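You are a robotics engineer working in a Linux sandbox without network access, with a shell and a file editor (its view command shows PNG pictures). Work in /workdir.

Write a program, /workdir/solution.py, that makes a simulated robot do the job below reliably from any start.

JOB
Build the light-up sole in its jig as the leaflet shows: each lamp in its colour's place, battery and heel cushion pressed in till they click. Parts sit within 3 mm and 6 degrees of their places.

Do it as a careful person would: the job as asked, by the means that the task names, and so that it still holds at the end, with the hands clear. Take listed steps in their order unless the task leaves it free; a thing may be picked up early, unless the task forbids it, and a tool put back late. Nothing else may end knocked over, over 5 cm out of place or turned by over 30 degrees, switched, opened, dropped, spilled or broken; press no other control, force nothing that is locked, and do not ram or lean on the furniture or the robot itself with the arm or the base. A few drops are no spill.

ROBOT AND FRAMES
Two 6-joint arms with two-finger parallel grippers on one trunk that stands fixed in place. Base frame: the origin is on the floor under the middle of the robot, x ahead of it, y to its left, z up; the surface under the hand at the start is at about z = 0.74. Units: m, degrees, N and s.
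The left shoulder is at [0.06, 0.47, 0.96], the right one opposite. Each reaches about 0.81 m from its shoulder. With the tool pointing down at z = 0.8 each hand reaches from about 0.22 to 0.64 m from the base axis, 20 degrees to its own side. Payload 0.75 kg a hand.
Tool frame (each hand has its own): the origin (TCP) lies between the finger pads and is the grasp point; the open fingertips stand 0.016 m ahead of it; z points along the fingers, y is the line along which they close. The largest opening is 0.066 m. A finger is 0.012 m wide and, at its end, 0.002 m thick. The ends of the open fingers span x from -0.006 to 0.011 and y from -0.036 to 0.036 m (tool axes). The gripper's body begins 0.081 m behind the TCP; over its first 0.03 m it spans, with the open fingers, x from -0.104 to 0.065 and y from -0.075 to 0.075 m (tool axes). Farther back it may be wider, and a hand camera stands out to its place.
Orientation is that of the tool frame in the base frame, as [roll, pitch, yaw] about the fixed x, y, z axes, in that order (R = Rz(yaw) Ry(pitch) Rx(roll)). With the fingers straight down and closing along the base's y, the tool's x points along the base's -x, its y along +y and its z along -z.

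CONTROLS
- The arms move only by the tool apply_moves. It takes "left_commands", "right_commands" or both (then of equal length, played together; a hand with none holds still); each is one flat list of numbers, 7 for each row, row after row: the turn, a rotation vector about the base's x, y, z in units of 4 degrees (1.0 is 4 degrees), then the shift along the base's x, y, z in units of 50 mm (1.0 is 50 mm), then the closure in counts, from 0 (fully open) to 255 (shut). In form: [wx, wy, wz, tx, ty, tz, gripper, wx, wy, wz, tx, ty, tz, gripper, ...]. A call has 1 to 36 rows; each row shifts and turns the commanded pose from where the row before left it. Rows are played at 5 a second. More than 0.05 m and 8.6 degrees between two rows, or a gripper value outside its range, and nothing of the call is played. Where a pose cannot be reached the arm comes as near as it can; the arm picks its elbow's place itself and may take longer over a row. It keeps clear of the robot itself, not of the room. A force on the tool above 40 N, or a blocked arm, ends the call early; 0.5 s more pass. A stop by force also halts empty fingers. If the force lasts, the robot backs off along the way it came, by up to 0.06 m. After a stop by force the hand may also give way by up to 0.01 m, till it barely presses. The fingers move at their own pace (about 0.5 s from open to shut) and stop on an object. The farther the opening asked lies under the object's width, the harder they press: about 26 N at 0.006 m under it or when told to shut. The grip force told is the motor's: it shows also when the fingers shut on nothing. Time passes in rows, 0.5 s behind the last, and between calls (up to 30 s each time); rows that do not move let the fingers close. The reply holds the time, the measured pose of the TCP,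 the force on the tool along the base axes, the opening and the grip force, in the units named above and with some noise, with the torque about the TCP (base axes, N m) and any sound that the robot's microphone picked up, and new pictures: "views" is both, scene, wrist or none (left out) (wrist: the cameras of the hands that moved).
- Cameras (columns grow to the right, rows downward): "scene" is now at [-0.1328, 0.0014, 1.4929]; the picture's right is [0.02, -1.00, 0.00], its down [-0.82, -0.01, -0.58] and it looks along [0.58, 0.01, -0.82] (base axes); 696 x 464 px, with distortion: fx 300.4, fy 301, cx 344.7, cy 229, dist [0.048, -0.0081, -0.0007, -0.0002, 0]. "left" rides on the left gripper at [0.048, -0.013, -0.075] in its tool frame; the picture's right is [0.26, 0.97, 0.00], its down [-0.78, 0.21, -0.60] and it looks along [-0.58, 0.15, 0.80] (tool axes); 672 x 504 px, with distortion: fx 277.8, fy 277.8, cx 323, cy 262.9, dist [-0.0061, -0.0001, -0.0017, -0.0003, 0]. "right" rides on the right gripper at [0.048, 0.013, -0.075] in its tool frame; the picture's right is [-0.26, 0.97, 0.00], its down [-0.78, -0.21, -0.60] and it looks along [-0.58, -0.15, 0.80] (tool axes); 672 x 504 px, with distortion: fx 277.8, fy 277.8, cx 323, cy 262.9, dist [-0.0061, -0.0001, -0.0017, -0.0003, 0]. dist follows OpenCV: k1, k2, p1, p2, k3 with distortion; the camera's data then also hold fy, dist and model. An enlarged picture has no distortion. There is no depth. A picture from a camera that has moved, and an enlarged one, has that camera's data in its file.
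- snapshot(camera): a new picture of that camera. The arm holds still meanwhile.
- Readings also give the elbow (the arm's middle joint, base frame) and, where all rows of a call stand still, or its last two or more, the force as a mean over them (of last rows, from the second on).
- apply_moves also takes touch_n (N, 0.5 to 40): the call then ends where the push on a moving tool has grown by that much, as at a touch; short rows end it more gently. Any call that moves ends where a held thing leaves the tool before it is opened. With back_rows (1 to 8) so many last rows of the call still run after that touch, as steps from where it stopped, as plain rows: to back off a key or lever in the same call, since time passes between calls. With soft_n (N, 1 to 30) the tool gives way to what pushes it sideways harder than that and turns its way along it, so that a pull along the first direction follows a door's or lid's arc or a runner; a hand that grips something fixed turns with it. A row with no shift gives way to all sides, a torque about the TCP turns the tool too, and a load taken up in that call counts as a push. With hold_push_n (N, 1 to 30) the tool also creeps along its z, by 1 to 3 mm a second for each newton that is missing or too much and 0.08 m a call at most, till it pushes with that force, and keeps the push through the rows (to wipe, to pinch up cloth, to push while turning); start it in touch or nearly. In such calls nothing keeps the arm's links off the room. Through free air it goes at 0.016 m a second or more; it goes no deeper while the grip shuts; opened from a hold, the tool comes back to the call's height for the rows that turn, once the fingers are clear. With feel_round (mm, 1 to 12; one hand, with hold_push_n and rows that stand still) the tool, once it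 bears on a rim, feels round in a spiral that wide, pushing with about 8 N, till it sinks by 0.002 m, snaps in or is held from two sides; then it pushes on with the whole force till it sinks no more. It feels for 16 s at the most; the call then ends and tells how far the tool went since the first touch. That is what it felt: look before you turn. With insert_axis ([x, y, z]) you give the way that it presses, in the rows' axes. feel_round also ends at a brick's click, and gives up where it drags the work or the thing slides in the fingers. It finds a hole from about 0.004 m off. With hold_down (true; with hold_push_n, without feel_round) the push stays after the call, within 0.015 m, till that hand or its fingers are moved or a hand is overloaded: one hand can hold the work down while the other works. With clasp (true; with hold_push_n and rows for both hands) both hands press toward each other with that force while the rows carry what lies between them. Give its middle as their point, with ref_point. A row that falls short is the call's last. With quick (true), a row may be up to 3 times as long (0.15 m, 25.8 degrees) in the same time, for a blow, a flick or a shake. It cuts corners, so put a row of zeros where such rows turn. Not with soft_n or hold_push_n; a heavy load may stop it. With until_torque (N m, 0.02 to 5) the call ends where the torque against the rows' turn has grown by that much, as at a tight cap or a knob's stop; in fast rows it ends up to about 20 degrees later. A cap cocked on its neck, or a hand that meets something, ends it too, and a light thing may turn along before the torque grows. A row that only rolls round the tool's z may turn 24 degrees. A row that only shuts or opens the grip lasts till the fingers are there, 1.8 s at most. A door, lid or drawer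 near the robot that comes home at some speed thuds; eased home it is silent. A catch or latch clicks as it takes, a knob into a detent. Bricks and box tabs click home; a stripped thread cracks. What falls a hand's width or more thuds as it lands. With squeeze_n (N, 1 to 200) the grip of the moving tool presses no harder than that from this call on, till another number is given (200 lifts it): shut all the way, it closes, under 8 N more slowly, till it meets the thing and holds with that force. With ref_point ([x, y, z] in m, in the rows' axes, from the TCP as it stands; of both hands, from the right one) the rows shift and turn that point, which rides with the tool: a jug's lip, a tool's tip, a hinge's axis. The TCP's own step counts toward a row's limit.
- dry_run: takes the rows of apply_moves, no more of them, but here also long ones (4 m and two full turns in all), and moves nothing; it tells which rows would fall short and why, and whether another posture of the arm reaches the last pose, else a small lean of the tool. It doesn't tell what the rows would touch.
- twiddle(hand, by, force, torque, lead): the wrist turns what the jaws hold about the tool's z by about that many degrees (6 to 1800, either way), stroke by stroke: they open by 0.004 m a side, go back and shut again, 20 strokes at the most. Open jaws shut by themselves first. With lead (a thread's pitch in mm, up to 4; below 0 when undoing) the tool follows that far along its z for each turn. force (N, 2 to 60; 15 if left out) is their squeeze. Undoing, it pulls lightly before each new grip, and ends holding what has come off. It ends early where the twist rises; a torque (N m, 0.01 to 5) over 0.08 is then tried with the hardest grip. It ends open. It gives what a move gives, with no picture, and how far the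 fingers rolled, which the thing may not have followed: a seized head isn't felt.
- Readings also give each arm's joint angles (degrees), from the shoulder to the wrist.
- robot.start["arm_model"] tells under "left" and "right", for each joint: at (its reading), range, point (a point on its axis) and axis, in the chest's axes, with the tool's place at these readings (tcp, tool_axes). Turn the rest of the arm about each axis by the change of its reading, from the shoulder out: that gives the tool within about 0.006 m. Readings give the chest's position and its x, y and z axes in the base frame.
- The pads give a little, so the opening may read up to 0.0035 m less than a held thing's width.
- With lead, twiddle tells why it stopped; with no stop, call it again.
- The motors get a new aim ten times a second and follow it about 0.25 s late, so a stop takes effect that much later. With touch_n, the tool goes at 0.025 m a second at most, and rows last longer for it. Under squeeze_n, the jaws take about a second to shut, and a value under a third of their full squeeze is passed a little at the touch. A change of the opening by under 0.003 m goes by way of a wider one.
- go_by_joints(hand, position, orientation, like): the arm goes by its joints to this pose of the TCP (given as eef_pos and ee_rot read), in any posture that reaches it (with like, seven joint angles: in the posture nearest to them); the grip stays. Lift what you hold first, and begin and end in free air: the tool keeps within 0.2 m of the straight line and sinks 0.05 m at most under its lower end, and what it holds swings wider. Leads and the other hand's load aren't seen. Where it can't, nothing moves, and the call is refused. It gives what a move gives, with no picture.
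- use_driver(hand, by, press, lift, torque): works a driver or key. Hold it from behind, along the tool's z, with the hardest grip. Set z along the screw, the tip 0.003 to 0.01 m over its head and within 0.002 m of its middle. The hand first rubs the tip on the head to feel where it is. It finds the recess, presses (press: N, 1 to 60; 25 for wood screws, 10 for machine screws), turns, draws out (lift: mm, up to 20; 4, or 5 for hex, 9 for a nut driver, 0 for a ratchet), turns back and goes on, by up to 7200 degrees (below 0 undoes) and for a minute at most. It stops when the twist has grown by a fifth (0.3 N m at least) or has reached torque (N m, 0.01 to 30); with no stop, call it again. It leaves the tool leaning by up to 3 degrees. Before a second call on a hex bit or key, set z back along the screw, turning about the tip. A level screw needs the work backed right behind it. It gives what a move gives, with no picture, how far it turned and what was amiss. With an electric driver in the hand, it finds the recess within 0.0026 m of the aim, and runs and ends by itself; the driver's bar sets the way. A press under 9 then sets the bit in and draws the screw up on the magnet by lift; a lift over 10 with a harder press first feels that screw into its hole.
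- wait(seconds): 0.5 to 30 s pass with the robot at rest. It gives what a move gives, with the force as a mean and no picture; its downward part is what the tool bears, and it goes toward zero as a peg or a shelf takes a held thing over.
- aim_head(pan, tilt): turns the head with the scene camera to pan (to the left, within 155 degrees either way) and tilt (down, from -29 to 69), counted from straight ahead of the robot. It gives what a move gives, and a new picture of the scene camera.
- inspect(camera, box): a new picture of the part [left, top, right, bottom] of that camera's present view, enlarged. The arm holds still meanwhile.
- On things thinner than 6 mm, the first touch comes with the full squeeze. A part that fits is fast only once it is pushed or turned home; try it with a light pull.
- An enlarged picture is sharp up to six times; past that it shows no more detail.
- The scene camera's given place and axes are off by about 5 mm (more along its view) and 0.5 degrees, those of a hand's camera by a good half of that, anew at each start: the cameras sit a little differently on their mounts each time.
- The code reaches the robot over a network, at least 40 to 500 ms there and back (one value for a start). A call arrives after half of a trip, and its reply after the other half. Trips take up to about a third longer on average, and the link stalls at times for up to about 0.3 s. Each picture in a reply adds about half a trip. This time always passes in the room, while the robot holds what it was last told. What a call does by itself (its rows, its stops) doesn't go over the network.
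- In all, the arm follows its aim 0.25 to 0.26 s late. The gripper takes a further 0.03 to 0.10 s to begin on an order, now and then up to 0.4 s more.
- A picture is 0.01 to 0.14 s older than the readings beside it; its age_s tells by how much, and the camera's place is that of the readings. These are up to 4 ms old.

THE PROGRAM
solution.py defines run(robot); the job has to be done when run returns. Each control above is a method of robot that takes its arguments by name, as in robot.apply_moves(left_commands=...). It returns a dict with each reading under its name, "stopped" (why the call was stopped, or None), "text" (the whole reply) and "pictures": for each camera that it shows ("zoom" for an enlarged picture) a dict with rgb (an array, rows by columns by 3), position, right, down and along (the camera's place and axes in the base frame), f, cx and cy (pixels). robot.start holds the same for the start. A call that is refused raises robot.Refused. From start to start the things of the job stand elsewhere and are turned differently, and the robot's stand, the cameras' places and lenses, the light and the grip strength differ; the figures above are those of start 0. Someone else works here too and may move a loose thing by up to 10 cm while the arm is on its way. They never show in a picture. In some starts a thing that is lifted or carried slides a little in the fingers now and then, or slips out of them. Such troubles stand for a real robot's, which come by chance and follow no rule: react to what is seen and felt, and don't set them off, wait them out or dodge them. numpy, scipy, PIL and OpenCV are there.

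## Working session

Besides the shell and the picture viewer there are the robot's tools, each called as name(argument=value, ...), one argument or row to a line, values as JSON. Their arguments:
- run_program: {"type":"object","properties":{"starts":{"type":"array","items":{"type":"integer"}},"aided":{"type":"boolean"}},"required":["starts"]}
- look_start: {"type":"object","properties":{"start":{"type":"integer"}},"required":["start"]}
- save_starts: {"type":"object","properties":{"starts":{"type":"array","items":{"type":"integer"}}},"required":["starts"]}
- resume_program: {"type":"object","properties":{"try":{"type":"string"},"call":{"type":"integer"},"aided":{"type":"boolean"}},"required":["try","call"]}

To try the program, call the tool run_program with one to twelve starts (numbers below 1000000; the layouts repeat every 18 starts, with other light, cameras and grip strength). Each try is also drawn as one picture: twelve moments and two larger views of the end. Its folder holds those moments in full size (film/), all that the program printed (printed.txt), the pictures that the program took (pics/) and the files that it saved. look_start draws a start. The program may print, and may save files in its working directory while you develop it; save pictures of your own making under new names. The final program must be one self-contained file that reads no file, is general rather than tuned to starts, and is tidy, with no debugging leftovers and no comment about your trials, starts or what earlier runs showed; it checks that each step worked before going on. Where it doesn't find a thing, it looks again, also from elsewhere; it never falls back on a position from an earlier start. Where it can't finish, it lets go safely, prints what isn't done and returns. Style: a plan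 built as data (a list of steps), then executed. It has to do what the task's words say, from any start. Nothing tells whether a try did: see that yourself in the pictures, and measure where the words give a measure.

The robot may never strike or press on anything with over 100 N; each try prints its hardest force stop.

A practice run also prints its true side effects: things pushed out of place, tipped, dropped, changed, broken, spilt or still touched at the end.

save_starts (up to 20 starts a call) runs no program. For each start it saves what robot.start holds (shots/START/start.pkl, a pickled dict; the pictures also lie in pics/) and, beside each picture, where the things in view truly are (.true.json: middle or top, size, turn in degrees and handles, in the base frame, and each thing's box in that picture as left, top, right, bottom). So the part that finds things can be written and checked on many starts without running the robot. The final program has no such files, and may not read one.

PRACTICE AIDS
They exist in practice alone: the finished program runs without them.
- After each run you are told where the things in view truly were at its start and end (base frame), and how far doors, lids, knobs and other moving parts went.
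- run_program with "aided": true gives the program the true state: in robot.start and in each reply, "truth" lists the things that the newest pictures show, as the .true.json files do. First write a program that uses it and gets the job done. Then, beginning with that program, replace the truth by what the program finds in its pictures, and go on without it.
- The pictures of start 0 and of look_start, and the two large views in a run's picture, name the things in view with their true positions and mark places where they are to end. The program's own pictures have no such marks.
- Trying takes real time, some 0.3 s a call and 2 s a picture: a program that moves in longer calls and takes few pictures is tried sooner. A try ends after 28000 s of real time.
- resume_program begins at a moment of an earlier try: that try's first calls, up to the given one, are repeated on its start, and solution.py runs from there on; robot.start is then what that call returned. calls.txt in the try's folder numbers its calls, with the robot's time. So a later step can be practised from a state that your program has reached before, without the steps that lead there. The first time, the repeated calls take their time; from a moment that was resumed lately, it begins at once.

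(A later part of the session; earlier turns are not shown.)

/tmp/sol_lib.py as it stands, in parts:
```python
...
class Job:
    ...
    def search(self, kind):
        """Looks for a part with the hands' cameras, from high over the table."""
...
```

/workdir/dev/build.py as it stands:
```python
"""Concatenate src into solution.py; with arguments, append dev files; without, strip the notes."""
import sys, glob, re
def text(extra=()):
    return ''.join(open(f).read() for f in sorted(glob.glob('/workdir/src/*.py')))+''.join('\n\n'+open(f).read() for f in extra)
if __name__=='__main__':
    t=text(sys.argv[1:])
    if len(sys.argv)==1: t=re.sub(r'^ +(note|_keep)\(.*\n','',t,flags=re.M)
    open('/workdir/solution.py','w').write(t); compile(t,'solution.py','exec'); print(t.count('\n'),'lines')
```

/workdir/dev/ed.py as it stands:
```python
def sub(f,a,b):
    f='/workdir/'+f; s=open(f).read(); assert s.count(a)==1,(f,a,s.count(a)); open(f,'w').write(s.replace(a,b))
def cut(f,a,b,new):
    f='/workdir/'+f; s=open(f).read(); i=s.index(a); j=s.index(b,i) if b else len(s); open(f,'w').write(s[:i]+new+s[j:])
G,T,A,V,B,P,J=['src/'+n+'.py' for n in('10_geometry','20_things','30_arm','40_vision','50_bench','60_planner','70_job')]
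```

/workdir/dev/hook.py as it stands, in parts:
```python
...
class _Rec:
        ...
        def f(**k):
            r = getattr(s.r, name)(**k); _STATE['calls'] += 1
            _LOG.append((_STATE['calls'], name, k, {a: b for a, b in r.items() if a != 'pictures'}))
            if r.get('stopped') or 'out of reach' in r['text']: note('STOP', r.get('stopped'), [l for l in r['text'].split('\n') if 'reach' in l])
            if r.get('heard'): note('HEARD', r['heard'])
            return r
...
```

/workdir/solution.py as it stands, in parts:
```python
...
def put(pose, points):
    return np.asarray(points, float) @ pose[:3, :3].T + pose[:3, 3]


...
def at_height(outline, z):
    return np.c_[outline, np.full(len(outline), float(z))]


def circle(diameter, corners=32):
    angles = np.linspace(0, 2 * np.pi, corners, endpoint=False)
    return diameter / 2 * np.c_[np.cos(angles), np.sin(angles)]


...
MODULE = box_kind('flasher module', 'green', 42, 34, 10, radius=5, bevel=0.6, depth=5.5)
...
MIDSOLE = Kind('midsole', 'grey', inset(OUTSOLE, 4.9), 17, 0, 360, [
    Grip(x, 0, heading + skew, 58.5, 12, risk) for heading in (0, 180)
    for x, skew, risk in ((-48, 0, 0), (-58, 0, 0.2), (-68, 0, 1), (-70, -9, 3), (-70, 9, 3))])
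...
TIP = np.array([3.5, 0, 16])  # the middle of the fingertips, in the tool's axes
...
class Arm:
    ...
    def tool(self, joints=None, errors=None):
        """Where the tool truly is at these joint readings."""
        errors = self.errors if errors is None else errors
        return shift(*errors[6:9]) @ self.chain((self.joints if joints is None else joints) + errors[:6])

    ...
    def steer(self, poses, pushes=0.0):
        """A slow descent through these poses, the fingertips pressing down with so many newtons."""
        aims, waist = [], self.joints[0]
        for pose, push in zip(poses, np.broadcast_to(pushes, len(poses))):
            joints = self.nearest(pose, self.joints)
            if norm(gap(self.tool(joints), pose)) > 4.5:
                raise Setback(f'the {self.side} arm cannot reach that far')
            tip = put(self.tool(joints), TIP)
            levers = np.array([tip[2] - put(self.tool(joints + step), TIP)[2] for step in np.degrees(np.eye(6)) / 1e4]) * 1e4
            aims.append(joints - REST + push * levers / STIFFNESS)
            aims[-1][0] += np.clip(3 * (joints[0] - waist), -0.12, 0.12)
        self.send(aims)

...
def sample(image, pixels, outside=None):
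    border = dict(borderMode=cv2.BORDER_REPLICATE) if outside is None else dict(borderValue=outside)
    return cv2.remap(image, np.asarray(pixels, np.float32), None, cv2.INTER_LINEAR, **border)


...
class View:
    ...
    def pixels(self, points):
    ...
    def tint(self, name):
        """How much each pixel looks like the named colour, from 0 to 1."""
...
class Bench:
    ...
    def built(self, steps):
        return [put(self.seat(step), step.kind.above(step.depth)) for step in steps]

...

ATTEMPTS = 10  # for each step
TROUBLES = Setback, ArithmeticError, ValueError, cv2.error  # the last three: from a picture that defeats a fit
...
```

```bash
cd /workdir; grep -v "rise " runs/052_start15/notes.txt | cut -c1-170 | head -120
```

```text
[7] PLAN midsole left True 0.8 58.5 tilt 25.0 12 66.0 [393.12 110.72 740.  ] [ 63.51  58.71  55.95 -23.99  81.   -52.04] [11.54 45.08 78.93 27.43 55.54 82.48]
[9] loose midsole 1.0 279 [ 0.19  0.83 -1.09  0.04 -0.06  0.01]
[11]     sink 17 [-0.43 -0.36 17.88 -0.08  0.3  -0.15] [-0.1   0.36  0.36  0.26  0.18 -0.35]
[12]     sink 3 [-0.44  0.15  3.84 -0.02  0.36 -0.04] [ 0.06  0.28  0.5   0.3   0.2  -0.35]
[13]     sink 1 [-1.04  1.35  0.5   0.26  0.48  0.01] [ 0.    0.33  0.75  0.29  0.23 -0.3 ]
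[14] grip midsole 58.5 57.9 32.7
[15] held 1.0 215 [ 0.73  0.11 -1.46  0.32 -0.07 -0.67]
[20] held 1.0 215 [-0.16 -0.05 -0.4  -0.11  0.12 -0.03]
[20] base 0.87 225 [0.66 1.06 0.36 0.06 0.19 0.2 ]
[22]     sink 10 [-0.69  1.54  9.83  0.11  0.34  0.05] [-0.21  0.52  0.32 -0.18  0.44  0.18]
[23]     sink 6 [ 0.28  0.73  8.1  -0.06  0.1  -0.07] [-0.27  0.32  0.31 -0.03  0.49 -0.07]
[24]     sink 4 [ 0.52 -0.06  6.56 -0.08  0.01 -0.06] [-0.24  0.19  0.36 -0.02  0.48 -0.07]
[25]     sink 3 [ 0.86 -0.02  4.55 -0.04 -0.01 -0.06] [-0.26  0.25  0.3  -0.07  0.47 -0.09]
[26]     sink 2.5 [ 1.46 -0.91  4.37 -0.07 -0.19 -0.04] [-0.18  0.23  0.19 -0.05  0.39 -0.07]
[27]     sink 2.5 [ 2.18 -0.88  4.25 -0.07 -0.37 -0.01] [-0.16  0.29  0.   -0.07  0.34 -0.04]
[28]     sink 2.5 [ 2.32 -1.11  4.06 -0.13 -0.44 -0.03] [-0.14  0.42 -0.27 -0.05  0.41 -0.03]
[29]     sink 2.5 [ 1.72 -0.95  2.4  -0.12 -0.42  0.07] [-0.11  0.58 -0.32 -0.02  0.27  0.02]
[30]     sink 2.5 [ 0.45 -0.1   0.65 -0.12 -0.19  0.28] [-0.02  0.73 -0.22  0.04  0.17  0.17]
[31]     bear 1.5 [-0.49  1.06 -1.71  0.09 -0.36  0.06] [-2.6  1.   5.5]
[32]     bear 1.5 [-0.95  1.37 -2.97  0.18 -0.16  0.06] [-10.8   3.2   5.9]
[33]     bear 1.5 [-1.04  1.3  -3.05  0.18 -0.24 -0.11] [-3.4  1.5  7.8]
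[34]     bear 1.5 [-0.71  1.09 -3.01  0.11 -0.27 -0.11] [-5.4  2.9  6.9]
[35]     bear 1.5 [-0.45  0.77 -2.89  0.11 -0.22 -0.21] [-3.5  1.7  7.4]
[36]     bear 1.5 [-0.12  0.56 -2.92  0.07 -0.29 -0.15] [-5.1  3.1  7. ]
[37]     bear 1.5 [ 0.21  0.18 -2.99  0.06 -0.27 -0.09] [-7.7  3.5  7.6]
[37] SET midsole 9 [ 0.21  0.18 -2.99  0.06 -0.27 -0.09]
[40] held 0.99 208 [ 1.48 -0.16 -0.42 -0.   -2.61  2.21]
[45]     sink 4 [ 0.34 -0.46  4.63 -0.2   0.11  0.18] [-0.17  0.49  0.15  0.21  0.18 -0.05]
[46]     bear 1.5 [ 0.31 -0.42 -0.62 -0.1   0.08 -0.03] [-3.3  7.9  7.5]
[53] PLAN midsole left True 0.82 58.5 tilt 25.0 12 66.0 [390.61 112.2  740.  ] [45.34 44.26 85.89 30.33 48.03 83.11] [ 29.86  58.37  52.11 -24.66  83.75 -56.56]
[55] loose midsole 1.0 383 [ 0.51  1.04 -0.86  0.03  0.25  0.19]
[57]     sink 17 [ 2.52 -1.04 21.62 -0.33 -0.66 -0.16] [-0.1  -0.02  0.33 -0.23 -0.03 -0.1 ]
[58]     sink 16 [ 0.96 -0.77 17.98 -0.23 -0.25 -0.18] [-0.15  0.19  0.26 -0.06  0.28 -0.24]
[59]     sink 3 [ 0.66 -0.06  2.79 -0.08 -0.17 -0.11] [-0.18  0.38  0.26 -0.13  0.25 -0.25]
[60]     sink 1 [ 0.86 -0.44  2.12 -0.17 -0.29 -0.16] [-0.18  0.26  0.2  -0.17  0.32 -0.31]
[61]     sink 0 [ 1.97 -1.13  1.45 -0.27 -0.64  0.1 ] [-0.16  0.22  0.13 -0.28  0.   -0.15]
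[62]     sink -0.5 [ 1.28 -1.77  1.08 -0.42 -0.56  0.17] [-0.15  0.24 -0.02 -0.1   0.07 -0.1 ]
[63]     sink -1 [-0.32 -0.53 -0.49 -0.32 -0.33  0.16] [-0.13  0.25  0.14 -0.02  0.13 -0.04]
[64] grip midsole 58.5 57.9 33.0
[65] held 1.0 265 [-0.38 -0.2  -1.1  -0.08  0.07 -0.06]
[69] held 0.84 233 [-1.53  0.02 -0.27 -0.02 -4.14  1.75]
[74]     sink 4 [ 2.32  0.26  7.23 -0.13 -0.32 -0.51] [-0.25  0.2   0.21 -0.27  0.45 -0.39]
[75]     bear 1.5 [ 1.47  0.27 -0.34  0.02 -0.13  0.06] [-3.6  5.9  7.4]
[82] PLAN midsole left True 1.41 58.5 tilt 32.0 12 66.0 [390.93 114.65 740.  ] [42.47 44.51 88.53 41.26 47.55 73.38] [ 31.85  63.08  45.09 -29.77  90.69 -55.46]
[84] loose midsole 1.0 347 [ 0.58  0.53 -0.8   0.03  0.26  0.2 ]
[86]     sink 17 [ 2.83 -1.31 20.44 -0.38 -0.7   0.11] [ 0.14  0.12  0.31  0.   -0.29 -0.14]
[87]     sink 16 [ 0.43 -0.4  17.9   0.12 -0.25  0.12] [-0.02  0.24  0.17 -0.49  0.11  0.66]
[88]     sink 3 [ 0.47  0.94  3.61 -0.01 -0.16 -0.15] [ 0.02  0.23  0.44 -0.21  0.18  0.01]
[89]     sink 1 [ 0.54  0.26  0.97 -0.07 -0.24  0.01] [-0.22  0.27  0.48 -0.08  0.   -0.09]
[90]     sink 0 [ 0.52  0.28  0.82 -0.06 -0.23  0.02] [-0.26  0.18  0.47 -0.17  0.1   0.01]
[91] grip midsole 58.5 57.8 33.4
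[92] held 1.0 248 [-0.8  -0.3  -0.83  0.04  0.09  0.01]
[96] held 0.88 218 [-0.04 -0.04 -0.18 -0.03 -0.03  0.01]
[96] base 0.98 161 [ 0.19  0.47 -0.48  0.36 -0.01  0.18]
[98]     sink 10 [ 0.57 -1.03 11.79 -0.29 -0.06 -0.15] [-0.07  0.38  0.21  0.16  0.05 -0.22]
[99]     sink 6 [-0.42 -0.22  5.69 -0.1   0.09 -0.3 ] [ 0.19  0.39  0.56  0.02 -0.12 -0.29]
[100]     sink 4 [-0.22 -0.21  5.39 -0.2   0.06 -0.19] [ 0.21  0.15  0.69  0.08 -0.14 -0.37]
[101]     sink 3 [-0.33 -0.19  4.82 -0.18  0.1  -0.17] [ 0.23 -0.01  0.86  0.06 -0.12 -0.43]
[102]     sink 2.5 [-0.09  0.02  3.46 -0.21  0.1  -0.23] [ 0.22 -0.13  1.19  0.04 -0.39 -0.47]
[103]     bear 1.5 [-0.46  1.   -2.96 -0.18  0.44  0.09] [-8.6  5.1  5.4]
[104]     bear 1.5 [-0.05  0.71 -3.61 -0.16  0.52  0.14] [-15.2  10.3   7. ]
[105]     bear 1.5 [ 0.04  0.46 -3.72 -0.08  0.57  0.12] [-8.7  5.9  7.2]
[106]     bear 1.5 [ 0.07  0.59 -4.09  0.22  0.34  0.13] [-13.6   9.7   6.9]
[107]     bear 1.5 [ 0.04  0.67 -4.44  0.26  0.31  0.08] [ 16.  -11.    8.9]
[108]     bear 1.5 [ 0.05  0.56 -4.19  0.23  0.26  0.03] [-1.2  2.4  6.7]
[108] SET midsole 9 [ 0.05  0.56 -4.19  0.23  0.26  0.03]
[109]     bear 1.5 [-0.31  0.4  -4.36  0.2   0.3   0.54] [ 4.6 -4.1  9. ]
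[110]     bear 1.5 [-0.13  0.5  -4.39  0.22  0.31  0.32] [-1.8  3.8  7.2]
[111]     bear 1.5 [-0.07  0.39 -4.47  0.18  0.36  0.1 ] [-3.   2.2  8. ]
[111] CENTRED 3 [-0.07  0.39 -4.47  0.18  0.36  0.1 ]
[118] DONE midsole
[121] drag 0.97 [-1.3  -1.38]
[121] PLAN heel cushion left True 0.78 30.2 tilt 25.0 6 43.2 [338.59 418.99 740.  ] [ -5.67  20.04 139.95  52.7   31.25  41.01] [12.09 59.46 47.3  16.49 90.02 47.63]
[123] loose heel cushion 1.0 111 [ 0.06 -0.01  0.47  0.    0.07  0.  ] [-0.97 -0.63  0.  ]
[125]     sink 11 [ 5.08  1.27 15.07  0.14 -1.02 -0.04] [-0.21 -0.22  0.06 -0.14  0.12 -0.03]
[126]     sink 10 [ 5.55 -0.32 13.29  0.17 -1.17 -0.01] [-0.02 -0.21 -0.11 -0.06  0.04  0.07]
[127]     sink 9.5 [ 4.26 -0.18 12.3   0.19 -1.14 -0.2 ] [ 0.19 -0.24 -0.24 -0.47  0.2   0.29]
[128]     sink 9 [ 2.59 -0.21 10.3   0.15 -0.78  0.15] [ 0.12 -0.06 -0.3  -0.69  0.27  0.79]
[130]     sink 11 [ 0.33 -0.89 11.84  0.15 -0.9  -0.02] [ 0.03 -0.18  0.07 -0.16  0.07  0.19]
[131]     sink 3 [-0.99  0.3   2.73  0.27 -0.76 -0.16] [ 0.16 -0.11  0.24 -0.33 -0.03  0.06]
[132]     sink 1 [-0.82 -0.52  1.09  0.23 -0.66  0.11] [ 0.05 -0.19  0.3  -0.27 -0.03  0.35]
[133]     sink 0 [-1.26 -0.47 -0.1   0.25 -0.52  0.14] [ 0.35 -0.22  0.41 -0.3  -0.07  0.53]
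[134] grip heel cushion 30.2 28.4 32.5
[135] held 1.0 66 [-0.69 -0.41  0.15 -0.02  0.02  0.  ]
[139] held 1.0 66 [ 0.24 -0.03  0.07 -0.03  0.08  0.  ]
[139] base 0.97 78 [ 0.39 -0.4   0.49  0.11 -0.08 -0.09]
[141]     sink 6 [ 1.57  0.51  9.46 -0.02 -0.58  0.26] [-0.14 -0.12  0.79 -0.04 -0.35  0.07]
[142]     sink 4 [-0.22 -0.56  5.71  0.18 -0.25 -0.09] [ 0.02  0.01  0.75 -0.18 -0.07  0.14]
[143]     sink 3 [-0.1   0.02  2.29  0.23 -0.11 -0.26] [ 0.25  0.33  0.54 -0.26  0.04 -0.04]
[144]     sink 2.5 [ 1.67  1.56  1.76  0.19 -0.41  0.06] [ 0.06  0.37  0.42 -0.28 -0.19 -0.11]
[145]     sink 2.5 [ 0.87 -0.09  1.53  0.01 -0.29  0.  ] [-0.17  0.64  0.04 -0.09  0.02 -0.11]
[146]     bear 1.5 [-0.68 -0.09 -1.98  0.19 -0.18 -0.1 ] [-0.3  0.3  4.5]
[147]     bear 1.5 [-0.58 -0.08 -2.16  0.21 -0.12 -0.02] [-22.7   4.8   5.8]
[147] SET heel cushion 3.23 [-0.58 -0.08 -2.16  0.21 -0.12 -0.02]
[147] drag 0.97 [-1.3  -1.38]
[148]     bear 1.5 [-1.33 -0.85 -2.19  0.2   0.05 -0.1 ] [-23.    3.7   5.4]
[149]     bear 1.5 [-1.15 -0.85 -2.28  0.19  0.18 -0.18] [-24.5   3.8   5.5]
[150]     bear 1.5 [-1.09 -0.75 -2.36  0.2   0.17 -0.17] [-3.7 -0.5  7.3]
[151]     bear 1.5 [-0.87 -0.76 -2.34  0.19  0.15 -0.17] [-20.7   1.2   6.6]
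[152]     bear 1.5 [-0.66 -0.59 -2.31  0.17  0.12 -0.14] [-18.7   2.5   6.6]
[153]     bear 1.5 [-0.45 -0.6  -2.29  0.17  0.09 -0.14] [-25.    3.4   5.6]
[153] CENTRED 5 [-0.45 -0.6  -2.29  0.17  0.09 -0.14]
[154] EASED [ 0.29  0.07 -1.94  0.25  0.04 -0.05]
[161] drag 0.93 [-0.03 -0.37]
[161] PRESS heel cushion left Rise(low=np.float64(1.1574686929454128), high=np.float64(2.7771087099593714), where=array([-6.46, 10.38])) 0.0
[165]     sink 11 [ 1.77  0.26 14.28  0.01 -0.34 -0.12] [-0.11  0.29  0.11 -0.13  0.24 -0.1 ]
[166]     sink 9 [ 1.94 -1.16 11.21 -0.03 -0.47 -0.08] [-0.01  0.37 -0.01 -0.14  0.13 -0.02]
[167]     sink 7 [ 1.58 -0.03  9.43 -0.03 -0.51  0.03] [ 0.15  0.28  0.02 -0.15  0.16 -0.02]
[168]     bear 0 [ 1.17 -0.3   2.49 -0.05 -0.55 -0.02] [ 3.9 -1.   4. ]
[169] HEARD snap
[169]     bear 1 [ 0.54 -0.27  0.96 -0.07 -0.59 -0.02] [-2.9  0.4  7.5]
[176] drag 0.93 [-0.26 -0.26]
[176] DONE heel cushion
[176] memory 184 cpu 6.36
```

```bash
cd /workdir/dev; python3 - <<'E'
from ed import *
sub(J,"ATTEMPTS = 10 ","ATTEMPTS = 14 ")
E
python3 build.py; awk 'length>120{print NR": "$0}' ../solution.py; python3 -m pyflakes ../solution.py 2>&1 | head
```

```text
1673 lines
279:     lines = np.array([[(11.8, 11, -2), (8.6, 3.7, 14.5)], [(7.3, 0, 16), (-0.2, 0, 16)], [(-1.8, 0.15, 14.5), (-8.4, 2, -4)]])
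479:             levers = np.array([tip[2] - put(self.tool(joints + step), TIP)[2] for step in np.degrees(np.eye(6)) / 1e4]) * 1e4
823:     glare = np.median(sample(view.tint(kind.tint), view.pixels(put(pose, at_height(circle(7), kind.height)))[None])) < 0.4
1001:         cover = cv2.morphologyEx(cv2.morphologyEx(cover, cv2.MORPH_CLOSE, np.ones((3, 3))), cv2.MORPH_OPEN, np.ones((41, 15)))
1093:         built = [body if step.kind in (MODULE, MIDSOLE) else put(spare, body) for step, body in zip(steps, self.built(steps))]
1123:             cost = ((abs(tilt) - 25) / 22) ** 2 + (tilt > 43) + 2 * (tilt < 0) + 2 * (play == 7) + 0.3 * min(grip.risk, 20)
1549:             return (grasp.arm is failed.arm) * (0.5 * (grasp.grip == failed.grip) + np.allclose(grasp.hold, failed.hold))
python3.13: No module named pyflakes
```

```bash
cd /workdir/dev; python3 - <<'E'
from ed import *
sub(A,"""    lines = np.array([[(11.8, 11, -2), (8.6, 3.7, 14.5)], [(7.3, 0, 16), (-0.2, 0, 16)], [(-1.8, 0.15, 14.5), (-8.4, 2, -4)]])
""","""    lines = np.array([[(11.8, 11, -2), (8.6, 3.7, 14.5)],
                      [(7.3, 0, 16), (-0.2, 0, 16)],
                      [(-1.8, 0.15, 14.5), (-8.4, 2, -4)]])
""")
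sub(A,"""            tip = put(self.tool(joints), TIP)
            levers = np.array([tip[2] - put(self.tool(joints + step), TIP)[2] for step in np.degrees(np.eye(6)) / 1e4]) * 1e4
""","""            heights = [put(self.tool(joints + step), TIP)[2] for step in np.degrees(np.eye(7, 6)) / 1e4]
            levers = 1e4 * (heights[6] - np.array(heights[:6]))
""")
sub(V,"""    glare = np.median(sample(view.tint(kind.tint), view.pixels(put(pose, at_height(circle(7), kind.height)))[None])) < 0.4
""","""    ring = view.pixels(put(pose, at_height(circle(7), kind.height)))
    glare = np.median(sample(view.tint(kind.tint), ring[None])) < 0.4
""")
sub(B,"""        cover = cv2.morphologyEx(cv2.morphologyEx(cover, cv2.MORPH_CLOSE, np.ones((3, 3))), cv2.MORPH_OPEN, np.ones((41, 15)))
""","""        cover = cv2.morphologyEx(cover, cv2.MORPH_CLOSE, np.ones((3, 3)))
        cover = cv2.morphologyEx(cover, cv2.MORPH_OPEN, np.ones((41, 15)))
""")
sub(B,"""        built = [body if step.kind in (MODULE, MIDSOLE) else put(spare, body) for step, body in zip(steps, self.built(steps))]
""","""        built = [body if step.kind in (MODULE, MIDSOLE) else put(spare, body)
                 for step, body in zip(steps, self.built(steps))]
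""")
sub(P,"""            cost = ((abs(tilt) - 25) / 22) ** 2 + (tilt > 43) + 2 * (tilt < 0) + 2 * (play == 7) + 0.3 * min(grip.risk, 20)
""","""            cost = ((abs(tilt) - 25) / 22) ** 2 + (tilt > 43) + 2 * (tilt < 0)
            cost += 2 * (play == 7) + 0.3 * min(grip.risk, 20)
""")
sub(J,"""            return (grasp.arm is failed.arm) * (0.5 * (grasp.grip == failed.grip) + np.allclose(grasp.hold, failed.hold))
""","""            likeness = 0.5 * (grasp.grip == failed.grip) + np.allclose(grasp.hold, failed.hold)
            return likeness if grasp.arm is failed.arm else 0
""")
E
python3 build.py; awk 'length>120{print NR": "$0}' ../solution.py; grep -n "note(\|_keep" ../solution.py; cp ../solution.py /tmp/final_v1.py
python3 - <<'E'
import ast,re
s=open('/workdir/solution.py').read(); t=ast.parse(s)
names=set()
for n in ast.walk(t):
    if isinstance(n,(ast.FunctionDef,ast.ClassDef)): names.add(n.name)
    if isinstance(n,ast.Name) and isinstance(n.ctx,ast.Store): names.add(n.id)
    if isinstance(n,ast.alias): names.add(n.asname or n.name)
print([n for n in names if len(re.findall(r'\b'+n+r'\b',s))<2])
E
```

```text
1680 lines
1021:        self.take_note(found)
1034:    def take_note(self, found):
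1076:                self.take_note([(0, self.settled(Part(kind, pose), self.close_up))])
1603:                self.bench.take_note(entry for entry in self.bench.parts_in(arm.look()) if entry[1].kind is kind)
['run']
```

run_program(
  starts=[139,140,141,142,143,144,145,146,147,148,149,150],
)

```text
start 139: the program ran to its end; ended at 919 s after 524 calls; force stops 0; side effects: none; picture: runs/053_start139/film.png
truly, at the start (base frame, m): flasher module middle [0.341, 0.285, 0.745], turned -97.0 degrees; sole stiffener middle [0.49, 0.31, 0.747], turned 67.0 degrees; forefoot pad middle [0.657, 0.348, 0.747], turned 22.0 degrees; lamp capsule middle [0.434, 0.047, 0.747], turned -154.0 degrees; lamp capsule middle [0.615, -0.063, 0.747], turned 17.0 degrees; lamp capsule middle [0.41, 0.002, 0.747], turned -44.0 degrees; lamp capsule middle [0.7, 0.195, 0.747], turned 140.0 degrees; lamp capsule middle [0.386, 0.055, 0.747], turned -180.0 degrees; lamp capsule middle [0.536, -0.081, 0.747], turned -172.0 degrees; midsole middle [0.574, -0.269, 0.748], turned -143.0 degrees; flasher battery middle [0.53, 0.492, 0.745], turned -104.0 degrees; heel cushion middle [0.461, 0.163, 0.745], turned -55.0 degrees; outsole middle [0.555, 0.13, 0.755], turned -90.0 degrees
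truly, at the end (base frame, m): flasher module middle [0.555, 0.202, 0.761], turned -90.0 degrees; sole stiffener middle [0.554, 0.142, 0.763], turned 90.0 degrees; forefoot pad middle [0.556, 0.073, 0.763], turned -90.0 degrees; lamp capsule middle [0.582, 0.119, 0.763], turned -134.0 degrees; lamp capsule middle [0.524, 0.119, 0.763], turned 7.0 degrees; lamp capsule middle [0.577, 0.163, 0.763], turned -24.0 degrees; lamp capsule middle [0.525, 0.075, 0.763], turned 150.0 degrees; lamp capsule middle [0.53, 0.163, 0.763], turned -161.0 degrees; midsole middle [0.555, 0.131, 0.77], turned -90.0 degrees; heel cushion middle [0.555, 0.202, 0.78], turned -30.0 degrees
The sole is built.

start 140: the program ran to its end; ended at 858 s after 525 calls; force stops 0; side effects: none; picture: runs/053_start140/film.png
truly, at the start (base frame, m): flasher module middle [0.559, 0.358, 0.745], turned -104.0 degrees; sole stiffener middle [0.391, 0.033, 0.747], turned 162.0 degrees; forefoot pad middle [0.672, 0.13, 0.747], turned 123.0 degrees; lamp capsule middle [0.399, -0.206, 0.747], turned -115.0 degrees; lamp capsule middle [0.457, -0.257, 0.747], turned 175.0 degrees; lamp capsule middle [0.648, -0.072, 0.747], turned 148.0 degrees; lamp capsule middle [0.503, -0.229, 0.747], turned 89.0 degrees; lamp capsule middle [0.426, -0.037, 0.747], turned 168.0 degrees; lamp capsule middle [0.574, -0.319, 0.747], turned -17.0 degrees; midsole middle [0.747, -0.295, 0.748], turned -11.0 degrees; flasher battery middle [0.489, 0.32, 0.745], turned -57.0 degrees; heel cushion middle [0.659, 0.212, 0.745], turned 172.0 degrees; outsole middle [0.555, 0.03, 0.755], turned -90.0 degrees
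truly, at the end (base frame, m): flasher module middle [0.554, 0.1, 0.761], turned -89.0 degrees; sole stiffener middle [0.554, 0.04, 0.763], turned 91.0 degrees; forefoot pad middle [0.556, -0.029, 0.763], turned 91.0 degrees; lamp capsule middle [0.529, 0.061, 0.763], turned -48.0 degrees; lamp capsule middle [0.523, 0.017, 0.763], turned 176.0 degrees; lamp capsule middle [0.525, -0.027, 0.763], turned 139.0 degrees; midsole middle [0.554, 0.03, 0.77], turned -90.0 degrees; flasher battery middle [0.554, 0.1, 0.766], turned -89.0 degrees; heel cushion middle [0.554, 0.101, 0.78], turned 162.0 degrees
The sole is built.

start 141: the program ran to its end; ended at 1131 s after 570 calls; force stops 0; side effects: none; picture: runs/053_start141/film.png
truly, at the start (base frame, m): flasher module middle [0.439, 0.112, 0.745], turned -7.0 degrees; sole stiffener middle [0.474, 0.4, 0.747], turned -40.0 degrees; forefoot pad middle [0.427, 0.249, 0.747], turned -153.0 degrees; lamp capsule middle [0.348, -0.005, 0.747], turned 160.0 degrees; lamp capsule middle [0.672, 0.199, 0.747], turned 24.0 degrees; lamp capsule middle [0.329, 0.175, 0.747], turned -7.0 degrees; lamp capsule middle [0.383, 0.11, 0.747], turned -174.0 degrees; lamp capsule middle [0.401, -0.032, 0.747], turned 20.0 degrees; lamp capsule middle [0.647, 0.1, 0.747], turned -53.0 degrees; midsole middle [0.674, -0.166, 0.748], turned 28.0 degrees; flasher battery middle [0.558, 0.529, 0.745], turned -86.0 degrees; heel cushion middle [0.332, 0.411, 0.745], turned 39.0 degrees; outsole middle [0.555, 0.23, 0.755], turned -90.0 degrees
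truly, at the end (base frame, m): flasher module middle [0.554, 0.301, 0.761], turned 91.0 degrees; sole stiffener middle [0.554, 0.241, 0.763], turned -89.0 degrees; forefoot pad middle [0.555, 0.172, 0.763], turned 90.0 degrees; lamp capsule middle [0.529, 0.262, 0.763], turned -168.0 degrees; lamp capsule middle [0.586, 0.174, 0.763], turned 35.0 degrees; lamp capsule middle [0.525, 0.174, 0.763], turned -51.0 degrees; lamp capsule middle [0.577, 0.262, 0.763], turned -144.0 degrees; lamp capsule middle [0.582, 0.218, 0.763], turned 51.0 degrees; lamp capsule middle [0.523, 0.218, 0.763], turned -12.0 degrees; midsole middle [0.554, 0.231, 0.77], turned -90.0 degrees; heel cushion middle [0.555, 0.302, 0.78], turned -20.0 degrees
Putting the forefoot pad back: the forefoot pad does not go in.
The sole is built.

start 142: the program ran to its end; ended at 782 s after 490 calls; force stops 0; side effects: none; picture: runs/053_start142/film.png
truly, at the start (base frame, m): flasher module middle [0.456, 0.129, 0.745], turned -72.0 degrees; sole stiffener middle [0.377, 0.099, 0.747], turned 145.0 degrees; forefoot pad middle [0.678, 0.231, 0.747], turned -64.0 degrees; lamp capsule middle [0.459, 0.077, 0.747], turned -88.0 degrees; lamp capsule middle [0.427, 0.205, 0.747], turned 109.0 degrees; lamp capsule middle [0.434, -0.083, 0.747], turned -156.0 degrees; lamp capsule middle [0.349, 0.17, 0.747], turned 38.0 degrees; lamp capsule middle [0.616, -0.052, 0.747], turned -148.0 degrees; lamp capsule middle [0.601, -0.156, 0.747], turned 14.0 degrees; midsole middle [0.499, -0.29, 0.748], turned -124.0 degrees; flasher battery middle [0.422, 0.407, 0.745], turned -97.0 degrees; heel cushion middle [0.488, 0.443, 0.745], turned -92.0 degrees; outsole middle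 [0.555, 0.13, 0.755], turned -90.0 degrees
truly, at the end (base frame, m): flasher module middle [0.555, 0.202, 0.761], turned -90.0 degrees; sole stiffener middle [0.554, 0.142, 0.763], turned -90.0 degrees; forefoot pad middle [0.556, 0.073, 0.763], turned -90.0 degrees; lamp capsule middle [0.582, 0.119, 0.763], turned -138.0 degrees; lamp capsule middle [0.586, 0.075, 0.763], turned 100.0 degrees; lamp capsule middle [0.525, 0.075, 0.763], turned -126.0 degrees; lamp capsule middle [0.577, 0.163, 0.763], turned 37.0 degrees; lamp capsule middle [0.53, 0.163, 0.763], turned -97.0 degrees; lamp capsule middle [0.524, 0.119, 0.763], turned 45.0 degrees; midsole middle [0.555, 0.131, 0.77], turned -90.0 degrees; flasher battery middle [0.555, 0.202, 0.766], turned -90.0 degrees; heel cushion middle [0.555, 0.202, 0.78], turned -142.0 degrees
Looking again: the red lamp is no longer where it was.
The sole is built.

start 143: the program ran to its end; ended at 617 s after 336 calls; force stops 0; side effects: none; picture: runs/053_start143/film.png
truly, at the start (base frame, m): flasher module middle [0.651, 0.117, 0.745], turned 161.0 degrees; sole stiffener middle [0.333, 0.322, 0.747], turned -59.0 degrees; forefoot pad middle [0.631, 0.549, 0.747], turned 36.0 degrees; lamp capsule middle [0.618, -0.054, 0.747], turned 126.0 degrees; lamp capsule middle [0.442, -0.004, 0.747], turned -82.0 degrees; lamp capsule middle [0.583, -0.08, 0.747], turned -75.0 degrees; lamp capsule middle [0.397, 0.189, 0.747], turned 63.0 degrees; lamp capsule middle [0.435, 0.05, 0.747], turned 124.0 degrees; lamp capsule middle [0.285, -0.041, 0.747], turned -160.0 degrees; midsole middle [0.573, -0.224, 0.748], turned -164.0 degrees; flasher battery middle [0.466, 0.38,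 0.745], turned -65.0 degrees; heel cushion middle [0.525, 0.372, 0.745], turned 23.0 degrees; outsole middle [0.555, 0.13, 0.755], turned -90.0 degrees
truly, at the end (base frame, m): flasher module middle [0.554, 0.202, 0.761], turned 90.0 degrees; sole stiffener middle [0.553, 0.142, 0.763], turned 90.0 degrees; forefoot pad middle [0.556, 0.073, 0.763], turned 90.0 degrees; lamp capsule middle [0.686, -0.051, 0.747], turned 122.0 degrees; lamp capsule middle [0.586, 0.075, 0.763], turned -61.0 degrees; lamp capsule middle [0.583, -0.08, 0.747], turned -75.0 degrees; lamp capsule middle [0.577, 0.162, 0.763], turned 53.0 degrees; lamp capsule middle [0.581, 0.119, 0.763], turned 144.0 degrees; lamp capsule middle [0.285, -0.041, 0.747], turned -160.0 degrees; midsole middle [0.573, -0.224, 0.748], turned -164.0 degrees; flasher battery middle [0.554, 0.202, 0.766], turned -89.0 degrees; heel cushion middle [0.525, 0.372, 0.745], turned 23.0 degrees
Looking again: the red lamp is no longer where it was.
Looking again: the red lamp lies where no hand can take it.
Looking again: the red lamp lies where no hand can take it.
Looking again: the red lamp lies where no hand can take it.
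Looking again: the red lamp lies where no hand can take it.
Looking again: the red lamp lies where no hand can take it.
Looking again: the red lamp lies where no hand can take it.
Looking again: the red lamp lies where no hand can take it.
Looking again: the red lamp lies where no hand can take it.
Looking again: the red lamp lies where no hand can take it.
Looking again: the red lamp lies where no hand can take it.
Looking again: the red lamp lies where no hand can take it.
Looking again: the red lamp lies where no hand can take it.
Looking again: the red lamp lies where no hand can take it.
Giving up: the red lamp is not in its place after 14 attempts. Not done: red lamp, green lamp, blue lamp, midsole, heel cushion.

start 144: the program ran to its end; ended at 807 s after 464 calls; force stops 0; side effects: none; picture: runs/053_start144/film.png
truly, at the start (base frame, m): flasher module middle [0.403, 0.099, 0.745], turned 72.0 degrees; sole stiffener middle [0.588, 0.345, 0.747], turned 167.0 degrees; forefoot pad middle [0.655, 0.228, 0.747], turned -148.0 degrees; lamp capsule middle [0.352, -0.193, 0.747], turned 78.0 degrees; lamp capsule middle [0.499, 0.051, 0.747], turned 55.0 degrees; lamp capsule middle [0.535, -0.239, 0.747], turned 109.0 degrees; lamp capsule middle [0.408, -0.029, 0.747], turned 159.0 degrees; lamp capsule middle [0.459, -0.009, 0.747], turned -132.0 degrees; lamp capsule middle [0.444, -0.084, 0.747], turned -163.0 degrees; midsole middle [0.61, -0.269, 0.748], turned -93.0 degrees; flasher battery middle [0.526, 0.207, 0.745], turned -64.0 degrees; heel cushion middle [0.482, 0.104, 0.745], turned -2.0 degrees; outsole middle [0.605, 0.03, 0.755], turned -90.0 degrees
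truly, at the end (base frame, m): flasher module middle [0.603, 0.101, 0.761], turned 91.0 degrees; forefoot pad middle [0.606, -0.028, 0.763], turned -89.0 degrees; lamp capsule middle [0.579, 0.062, 0.763], turned 129.0 degrees; lamp capsule middle [0.636, -0.026, 0.763], turned 55.0 degrees; lamp capsule middle [0.575, -0.026, 0.763], turned 160.0 degrees; lamp capsule middle [0.626, 0.062, 0.763], turned 167.0 degrees; lamp capsule middle [0.632, 0.018, 0.763], turned -145.0 degrees; lamp capsule middle [0.573, 0.018, 0.763], turned -153.0 degrees; midsole middle [0.605, 0.03, 0.77], turned -89.0 degrees; flasher battery middle [0.603, 0.101, 0.766], turned -89.0 degrees; heel cushion middle [0.604, 0.101, 0.78], turned -1.0 degrees
The sole is built.

start 145: the program ran to its end; ended at 1003 s after 561 calls; force stops 0; side effects: none; picture: runs/053_start145/film.png
truly, at the start (base frame, m): flasher module middle [0.522, 0.222, 0.745], turned 109.0 degrees; sole stiffener middle [0.641, 0.236, 0.747], turned 179.0 degrees; forefoot pad middle [0.492, 0.312, 0.747], turned -132.0 degrees; lamp capsule middle [0.619, -0.251, 0.747], turned -71.0 degrees; lamp capsule middle [0.395, 0.023, 0.747], turned 58.0 degrees; lamp capsule middle [0.647, -0.204, 0.747], turned 80.0 degrees; lamp capsule middle [0.535, -0.27, 0.747], turned 128.0 degrees; lamp capsule middle [0.576, -0.165, 0.747], turned 132.0 degrees; lamp capsule middle [0.475, -0.055, 0.747], turned 158.0 degrees; midsole middle [0.371, -0.213, 0.748], turned 112.0 degrees; flasher battery middle [0.563, 0.382, 0.745], turned -112.0 degrees; heel cushion middle [0.762, 0.32, 0.745], turned 173.0 degrees; outsole middle [0.555, 0.03, 0.755], turned -90.0 degrees
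truly, at the end (base frame, m): flasher module middle [0.554, 0.101, 0.761], turned 90.0 degrees; sole stiffener middle [0.553, 0.041, 0.763], turned 90.0 degrees; lamp capsule middle [0.529, 0.062, 0.763], turned -11.0 degrees; lamp capsule middle [0.586, -0.026, 0.763], turned 36.0 degrees; lamp capsule middle [0.524, -0.026, 0.763], turned 88.0 degrees; lamp capsule middle [0.576, 0.062, 0.763], turned 178.0 degrees; lamp capsule middle [0.523, 0.018, 0.763], turned 168.0 degrees; midsole middle [0.555, 0.03, 0.77], turned -89.0 degrees; heel cushion middle [0.554, 0.101, 0.78], turned 124.0 degrees
The sole is built.

start 146: the program ran to its end; ended at 844 s after 496 calls; force stops 0; side effects: none; picture: runs/053_start146/film.png
truly, at the start (base frame, m): flasher module middle [0.442, 0.056, 0.745], turned 88.0 degrees; sole stiffener middle [0.405, 0.419, 0.747], turned -103.0 degrees; forefoot pad middle [0.576, 0.441, 0.747], turned -160.0 degrees; lamp capsule middle [0.383, -0.094, 0.747], turned 99.0 degrees; lamp capsule middle [0.458, 0.218, 0.747], turned -168.0 degrees; lamp capsule middle [0.325, -0.077, 0.747], turned 91.0 degrees; lamp capsule middle [0.459, -0.05, 0.747], turned -6.0 degrees; lamp capsule middle [0.424, 0.169, 0.747], turned 26.0 degrees; lamp capsule middle [0.307, 0.126, 0.747], turned -107.0 degrees; midsole middle [0.571, -0.237, 0.748], turned 46.0 degrees; flasher battery middle [0.578, 0.31, 0.745], turned -65.0 degrees; heel cushion middle [0.438, 0.295, 0.745], turned 112.0 degrees; outsole middle [0.555, 0.13, 0.755], turned -90.0 degrees
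truly, at the end (base frame, m): flasher module middle [0.555, 0.201, 0.761], turned 90.0 degrees; sole stiffener middle [0.553, 0.141, 0.763], turned -91.0 degrees; forefoot pad middle [0.556, 0.072, 0.763], turned 91.0 degrees; lamp capsule middle [0.581, 0.118, 0.763], turned 115.0 degrees; lamp capsule middle [0.586, 0.074, 0.763], turned 160.0 degrees; lamp capsule middle [0.577, 0.162, 0.763], turned 122.0 degrees; lamp capsule middle [0.525, 0.074, 0.763], turned 24.0 degrees; lamp capsule middle [0.529, 0.162, 0.763], turned 15.0 degrees; lamp capsule middle [0.523, 0.118, 0.763], turned -87.0 degrees; midsole middle [0.555, 0.13, 0.77], turned -90.0 degrees; flasher battery middle [0.555, 0.201, 0.766], turned -90.0 degrees; heel cushion middle [0.555, 0.201, 0.78], turned 143.0 degrees
Looking again: the green lamp is no longer where it was.
The sole is built.

start 147: the program ran to its end; ended at 989 s after 545 calls; force stops 0; side effects: none; picture: runs/053_start147/film.png
truly, at the start (base frame, m): flasher module middle [0.421, 0.102, 0.745], turned 93.0 degrees; sole stiffener middle [0.321, 0.323, 0.747], turned 24.0 degrees; forefoot pad middle [0.474, 0.218, 0.747], turned -114.0 degrees; lamp capsule middle [0.356, -0.268, 0.747], turned -108.0 degrees; lamp capsule middle [0.645, -0.123, 0.747], turned 17.0 degrees; lamp capsule middle [0.447, -0.206, 0.747], turned -166.0 degrees; lamp capsule middle [0.337, -0.081, 0.747], turned -168.0 degrees; lamp capsule middle [0.478, -0.171, 0.747], turned -153.0 degrees; lamp capsule middle [0.366, -0.232, 0.747], turned -45.0 degrees; midsole middle [0.582, -0.268, 0.748], turned -107.0 degrees; flasher battery middle [0.388, 0.339, 0.745], turned -71.0 degrees; heel cushion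 middle [0.636, 0.217, 0.745], turned -136.0 degrees; outsole middle [0.555, 0.03, 0.755], turned -90.0 degrees
truly, at the end (base frame, m): flasher module middle [0.553, 0.1, 0.761], turned 90.0 degrees; sole stiffener middle [0.553, 0.04, 0.763], turned 91.0 degrees; forefoot pad middle [0.556, -0.029, 0.763], turned -89.0 degrees; lamp capsule middle [0.529, 0.061, 0.763], turned 14.0 degrees; lamp capsule middle [0.525, -0.027, 0.763], turned -155.0 degrees; lamp capsule middle [0.576, 0.061, 0.763], turned -133.0 degrees; lamp capsule middle [0.581, 0.018, 0.763], turned -123.0 degrees; lamp capsule middle [0.523, 0.017, 0.763], turned 8.0 degrees; midsole middle [0.554, 0.03, 0.77], turned -90.0 degrees; flasher battery middle [0.553, 0.1, 0.766], turned -90.0 degrees; heel cushion middle [0.555, 0.101, 0.78], turned -145.0 degrees
Looking again: the blue lamp is no longer where it was.
The sole is built.

start 148: the program ran to its end; ended at 1071 s after 533 calls; force stops 0; side effects: none; picture: runs/053_start148/film.png
truly, at the start (base frame, m): flasher module middle [0.599, 0.237, 0.745], turned 151.0 degrees; sole stiffener middle [0.362, 0.019, 0.747], turned -1.0 degrees; forefoot pad middle [0.707, 0.287, 0.747], turned 167.0 degrees; lamp capsule middle [0.448, -0.037, 0.747], turned 180.0 degrees; lamp capsule middle [0.39, -0.361, 0.747], turned -168.0 degrees; lamp capsule middle [0.33, -0.024, 0.747], turned 52.0 degrees; lamp capsule middle [0.433, -0.002, 0.747], turned 65.0 degrees; lamp capsule middle [0.454, -0.19, 0.747], turned 142.0 degrees; lamp capsule middle [0.379, -0.214, 0.747], turned -40.0 degrees; midsole middle [0.532, -0.341, 0.748], turned -84.0 degrees; flasher battery middle [0.398, 0.262,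 0.745], turned -99.0 degrees; heel cushion middle [0.473, 0.242, 0.745], turned -49.0 degrees; outsole middle [0.555, -0.02, 0.755], turned -90.0 degrees
truly, at the end (base frame, m): flasher module middle [0.554, 0.05, 0.761], turned 90.0 degrees; sole stiffener middle [0.553, -0.01, 0.763], turned 90.0 degrees; forefoot pad middle [0.556, -0.079, 0.763], turned 90.0 degrees; lamp capsule middle [0.582, -0.032, 0.763], turned 177.0 degrees; lamp capsule middle [0.523, -0.033, 0.763], turned -126.0 degrees; lamp capsule middle [0.525, -0.077, 0.763], turned 13.0 degrees; lamp capsule middle [0.576, 0.012, 0.763], turned 76.0 degrees; lamp capsule middle [0.529, 0.011, 0.763], turned -179.0 degrees; lamp capsule middle [0.586, -0.076, 0.763], turned -18.0 degrees; midsole middle [0.555, -0.02, 0.77], turned -89.0 degrees; flasher battery middle [0.554, 0.05, 0.766], turned -90.0 degrees; heel cushion middle [0.555, 0.051, 0.78], turned -70.0 degrees
The sole is built.

start 149: the program ran to its end; ended at 1032 s after 613 calls; force stops 0; side effects: none; picture: runs/053_start149/film.png
truly, at the start (base frame, m): flasher module middle [0.276, 0.178, 0.745], turned 36.0 degrees; sole stiffener middle [0.522, 0.112, 0.747], turned -163.0 degrees; forefoot pad middle [0.714, 0.31, 0.747], turned -133.0 degrees; lamp capsule middle [0.459, 0.02, 0.747], turned 109.0 degrees; lamp capsule middle [0.444, -0.459, 0.747], turned -169.0 degrees; lamp capsule middle [0.432, -0.214, 0.747], turned 15.0 degrees; lamp capsule middle [0.548, -0.256, 0.747], turned 15.0 degrees; lamp capsule middle [0.446, -0.259, 0.747], turned -118.0 degrees; lamp capsule middle [0.435, -0.106, 0.747], turned 20.0 degrees; midsole middle [0.719, -0.402, 0.748], turned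 175.0 degrees; flasher battery middle [0.411, 0.247, 0.745], turned -122.0 degrees; heel cushion middle [0.418, 0.083, 0.745], turned -23.0 degrees; outsole middle [0.555, -0.07, 0.755], turned -90.0 degrees
truly, at the end (base frame, m): flasher module middle [0.554, 0.001, 0.761], turned -90.0 degrees; sole stiffener middle [0.553, -0.059, 0.763], turned -89.0 degrees; forefoot pad middle [0.556, -0.128, 0.763], turned 91.0 degrees; lamp capsule middle [0.581, -0.081, 0.763], turned 89.0 degrees; lamp capsule middle [0.523, -0.082, 0.763], turned -141.0 degrees; lamp capsule middle [0.525, -0.126, 0.763], turned 26.0 degrees; lamp capsule middle [0.529, -0.038, 0.763], turned -100.0 degrees; midsole middle [0.554, -0.069, 0.77], turned -89.0 degrees; heel cushion middle [0.554, 0.002, 0.78], turned -39.0 degrees
Putting the battery back: the battery does not go in.
The sole is built.

start 150: the program ran to its end; ended at 968 s after 607 calls; force stops 0; side effects: none; picture: runs/053_start150/film.png
truly, at the start (base frame, m): flasher module middle [0.682, 0.234, 0.745], turned 149.0 degrees; sole stiffener middle [0.397, 0.274, 0.747], turned 3.0 degrees; forefoot pad middle [0.361, 0.366, 0.747], turned -91.0 degrees; lamp capsule middle [0.433, -0.078, 0.747], turned 142.0 degrees; lamp capsule middle [0.58, -0.227, 0.747], turned -180.0 degrees; lamp capsule middle [0.447, 0.055, 0.747], turned -84.0 degrees; lamp capsule middle [0.529, 0.307, 0.747], turned 174.0 degrees; lamp capsule middle [0.396, 0.085, 0.747], turned 106.0 degrees; lamp capsule middle [0.666, 0.073, 0.747], turned -49.0 degrees; midsole middle [0.709, -0.225, 0.748], turned 54.0 degrees; flasher battery middle [0.404, 0.342, 0.745], turned -97.0 degrees;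 heel cushion middle [0.421, 0.515, 0.745], turned 17.0 degrees; outsole middle [0.555, 0.13, 0.755], turned -90.0 degrees; leaflet middle [0.828, 0.172, 0.873], turned -91.0 degrees
truly, at the end (base frame, m): flasher module middle [0.555, 0.201, 0.761], turned 90.0 degrees; sole stiffener middle [0.554, 0.141, 0.763], turned 90.0 degrees; forefoot pad middle [0.557, 0.072, 0.763], turned -90.0 degrees; lamp capsule middle [0.53, 0.162, 0.763], turned 164.0 degrees; lamp capsule middle [0.524, 0.118, 0.763], turned -147.0 degrees; lamp capsule middle [0.577, 0.162, 0.763], turned -64.0 degrees; lamp capsule middle [0.526, 0.074, 0.763], turned 163.0 degrees; lamp capsule middle [0.582, 0.118, 0.763], turned 135.0 degrees; midsole middle [0.555, 0.13, 0.77], turned -91.0 degrees; flasher battery middle [0.555, 0.201, 0.766], turned -88.0 degrees; heel cushion middle [0.556, 0.201, 0.78], turned -54.0 degrees
The sole is built.
```

```bash
cd /workdir/dev; python3 - <<'E'
from lib import *
st=pickle.load(open('/workdir/shots/0/start.pkl','rb'))
print([j['range'] for j in st['arm_model']['left']['joints']] if 'joints' in st['arm_model']['left'] else st['arm_model']['left'])
S=np.array([[60,470],[60,-470]])
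import os
for r in sorted(glob.glob('/workdir/runs/0[2-5]*')):
    fs=sorted(glob.glob(r+'/b*.pkl'))
    if len(fs)<3 or not os.path.exists(r+'/notes.txt'): continue
    t=open(r+'/notes.txt').read()
    if 'no longer' not in t and 'been moved' not in t: continue
    import re
    m=re.search(r'\[(\d+)\] SETBACK the (.*?) (is no longer|has been moved)',t); n=int(m[1])
    a=[f for f in fs if int(f[-8:-4])<n]; c=[f for f in fs if int(f[-8:-4])>n]
    if not a or not c: continue
    A=[p[:2,3] for k,p in pickle.load(open(a[-1],'rb'))['loose'] if k==m[2]]; C=[p[:2,3] for k,p in pickle.load(open(c[0],'rb'))['loose'] if k==m[2]]
    old=[p for p in A if all(norm(p-q)>5 for q in C)]; new=[p for p in C if all(norm(p-q)>5 for q in A)]
    if old and new: print(r[-12:],m[2],old[0].round(),new[0].round(),'moved',norm(new[0]-old[0]).round(),'reach',norm(old[0]-S,axis=1).min().round(),'->',norm(new[0]-S,axis=1).min().round(),'from base',norm(new[0]).round())
E
sed -n '/^def tip_down/,/^def grasps_of/p' ../src/60_planner.py >/dev/null
```

```text
{'at': [55.12, 32.26, 0.01, 62.37, -0.01, 86.19, 55.01], 'range': [[-175.0, 175.0], [-104.0, 70.0], [0.0, 0.0], [2.0, 178.0], [-175.0, 175.0], [-105.0, 126.0], [-175.0, 175.0]], 'point': [[0.06, 0.47, -0.048], [0.06, 0.47, 0.0], [0.06, 0.47, 0.0], [0.1804, 0.2973, 0.2219], [0.2944, 0.1338, 0.2058], [0.3514, 0.052, 0.1977], [0.3505, 0.0533, 0.093]], 'axis': [[0.0, 0.0, -1.0], [0.8203, 0.5719, 0.0], [0.0, 0.0, 0.0], [0.8203, 0.5719, 0.0], [-0.57, 0.8177, 0.0806], [0.8203, 0.5719, 0.0002], [0.008, -0.0118, 0.9999]], 'slides': [False, False, False, False, False, False, False], 'tcp': [0.3499, 0.0544, -0.002], 'tool_axes': [[-1.0, 0.0011, 0.0072], [0.0012, 0.9999, 0.0117], [-0.0072, 0.0118, -0.9999]]}
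/022_start22 forefoot pad [391. -39.] [379.  22.] moved 61.0 reach 544.0 -> 551.0 from base 380.0
/022_start24 stiffener [397. 269.] [353. 311.] moved 61.0 reach 393.0 -> 334.0 from base 471.0
/025_start23 forefoot pad [348. 111.] [382. 167.] moved 66.0 reach 460.0 -> 442.0 from base 417.0
/025_start25 stiffener [654. 145.] [684.  90.] moved 62.0 reach 678.0 -> 730.0 from base 689.0
/025_start37 flasher module [520. 216.] [559. 264.] moved 62.0 reach 525.0 -> 540.0 from base 618.0
/025_start45 flasher module [520. 333.] [587. 376.] moved 80.0 reach 480.0 -> 535.0 from base 697.0
/026_start25 flasher module [356. 315.] [273. 295.] moved 86.0 reach 334.0 -> 275.0 from base 402.0
/026_start40 battery [386. 257.] [353. 215.] moved 53.0 reach 390.0 -> 389.0 from base 414.0
/026_start53 forefoot pad [625. 547.] [555. 511.] moved 79.0 reach 570.0 -> 496.0 from base 754.0
/026_start54 battery [525. 217.] [512. 265.] moved 50.0 reach 530.0 -> 496.0 from base 577.0
/027_start56 battery [576. 311.] [492. 333.] moved 87.0 reach 540.0 -> 453.0 from base 594.0
/027_start57 forefoot pad [463. 217.] [404. 205.] moved 60.0 reach 476.0 -> 434.0 from base 453.0
/027_start59 battery [345. 157.] [286. 166.] moved 60.0 reach 424.0 -> 379.0 from base 331.0
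/027_start61 forefoot pad [541. 412.] [472. 467.] moved 88.0 reach 485.0 -> 412.0 from base 664.0
/027_start63 flasher module [516. 330.] [602. 362.] moved 92.0 reach 477.0 -> 552.0 from base 702.0
/028_start67 stiffener [491. 317.] [542. 342.] moved 56.0 reach 458.0 -> 498.0 from base 640.0
/029_start84 forefoot pad [530. 207.] [507. 264.] moved 62.0 reach 539.0 -> 492.0 from base 572.0
/029_start87 forefoot pad [427. 255.] [429. 314.] moved 59.0 reach 426.0 -> 400.0 from base 532.0
/030_start95 red lamp [450.  25.] [456.  77.] moved 52.0 reach 592.0 -> 558.0 from base 463.0
044_start127 flasher module [517. 223.] [547. 314.] moved 97.0 reach 520.0 -> 512.0 from base 631.0
044_start132 forefoot pad [358. 372.] [398. 453.] moved 90.0 reach 314.0 -> 339.0 from base 603.0
044_start134 red lamp [634.  72.] [668.  26.] moved 57.0 reach 698.0 -> 753.0 from base 668.0
044_start136 stiffener [383. -21.] [403.  59.] moved 83.0 reach 553.0 -> 535.0 from base 407.0
/050_start33 stiffener [485. 396.] [522. 436.] moved 54.0 reach 432.0 -> 463.0 from base 680.0
```

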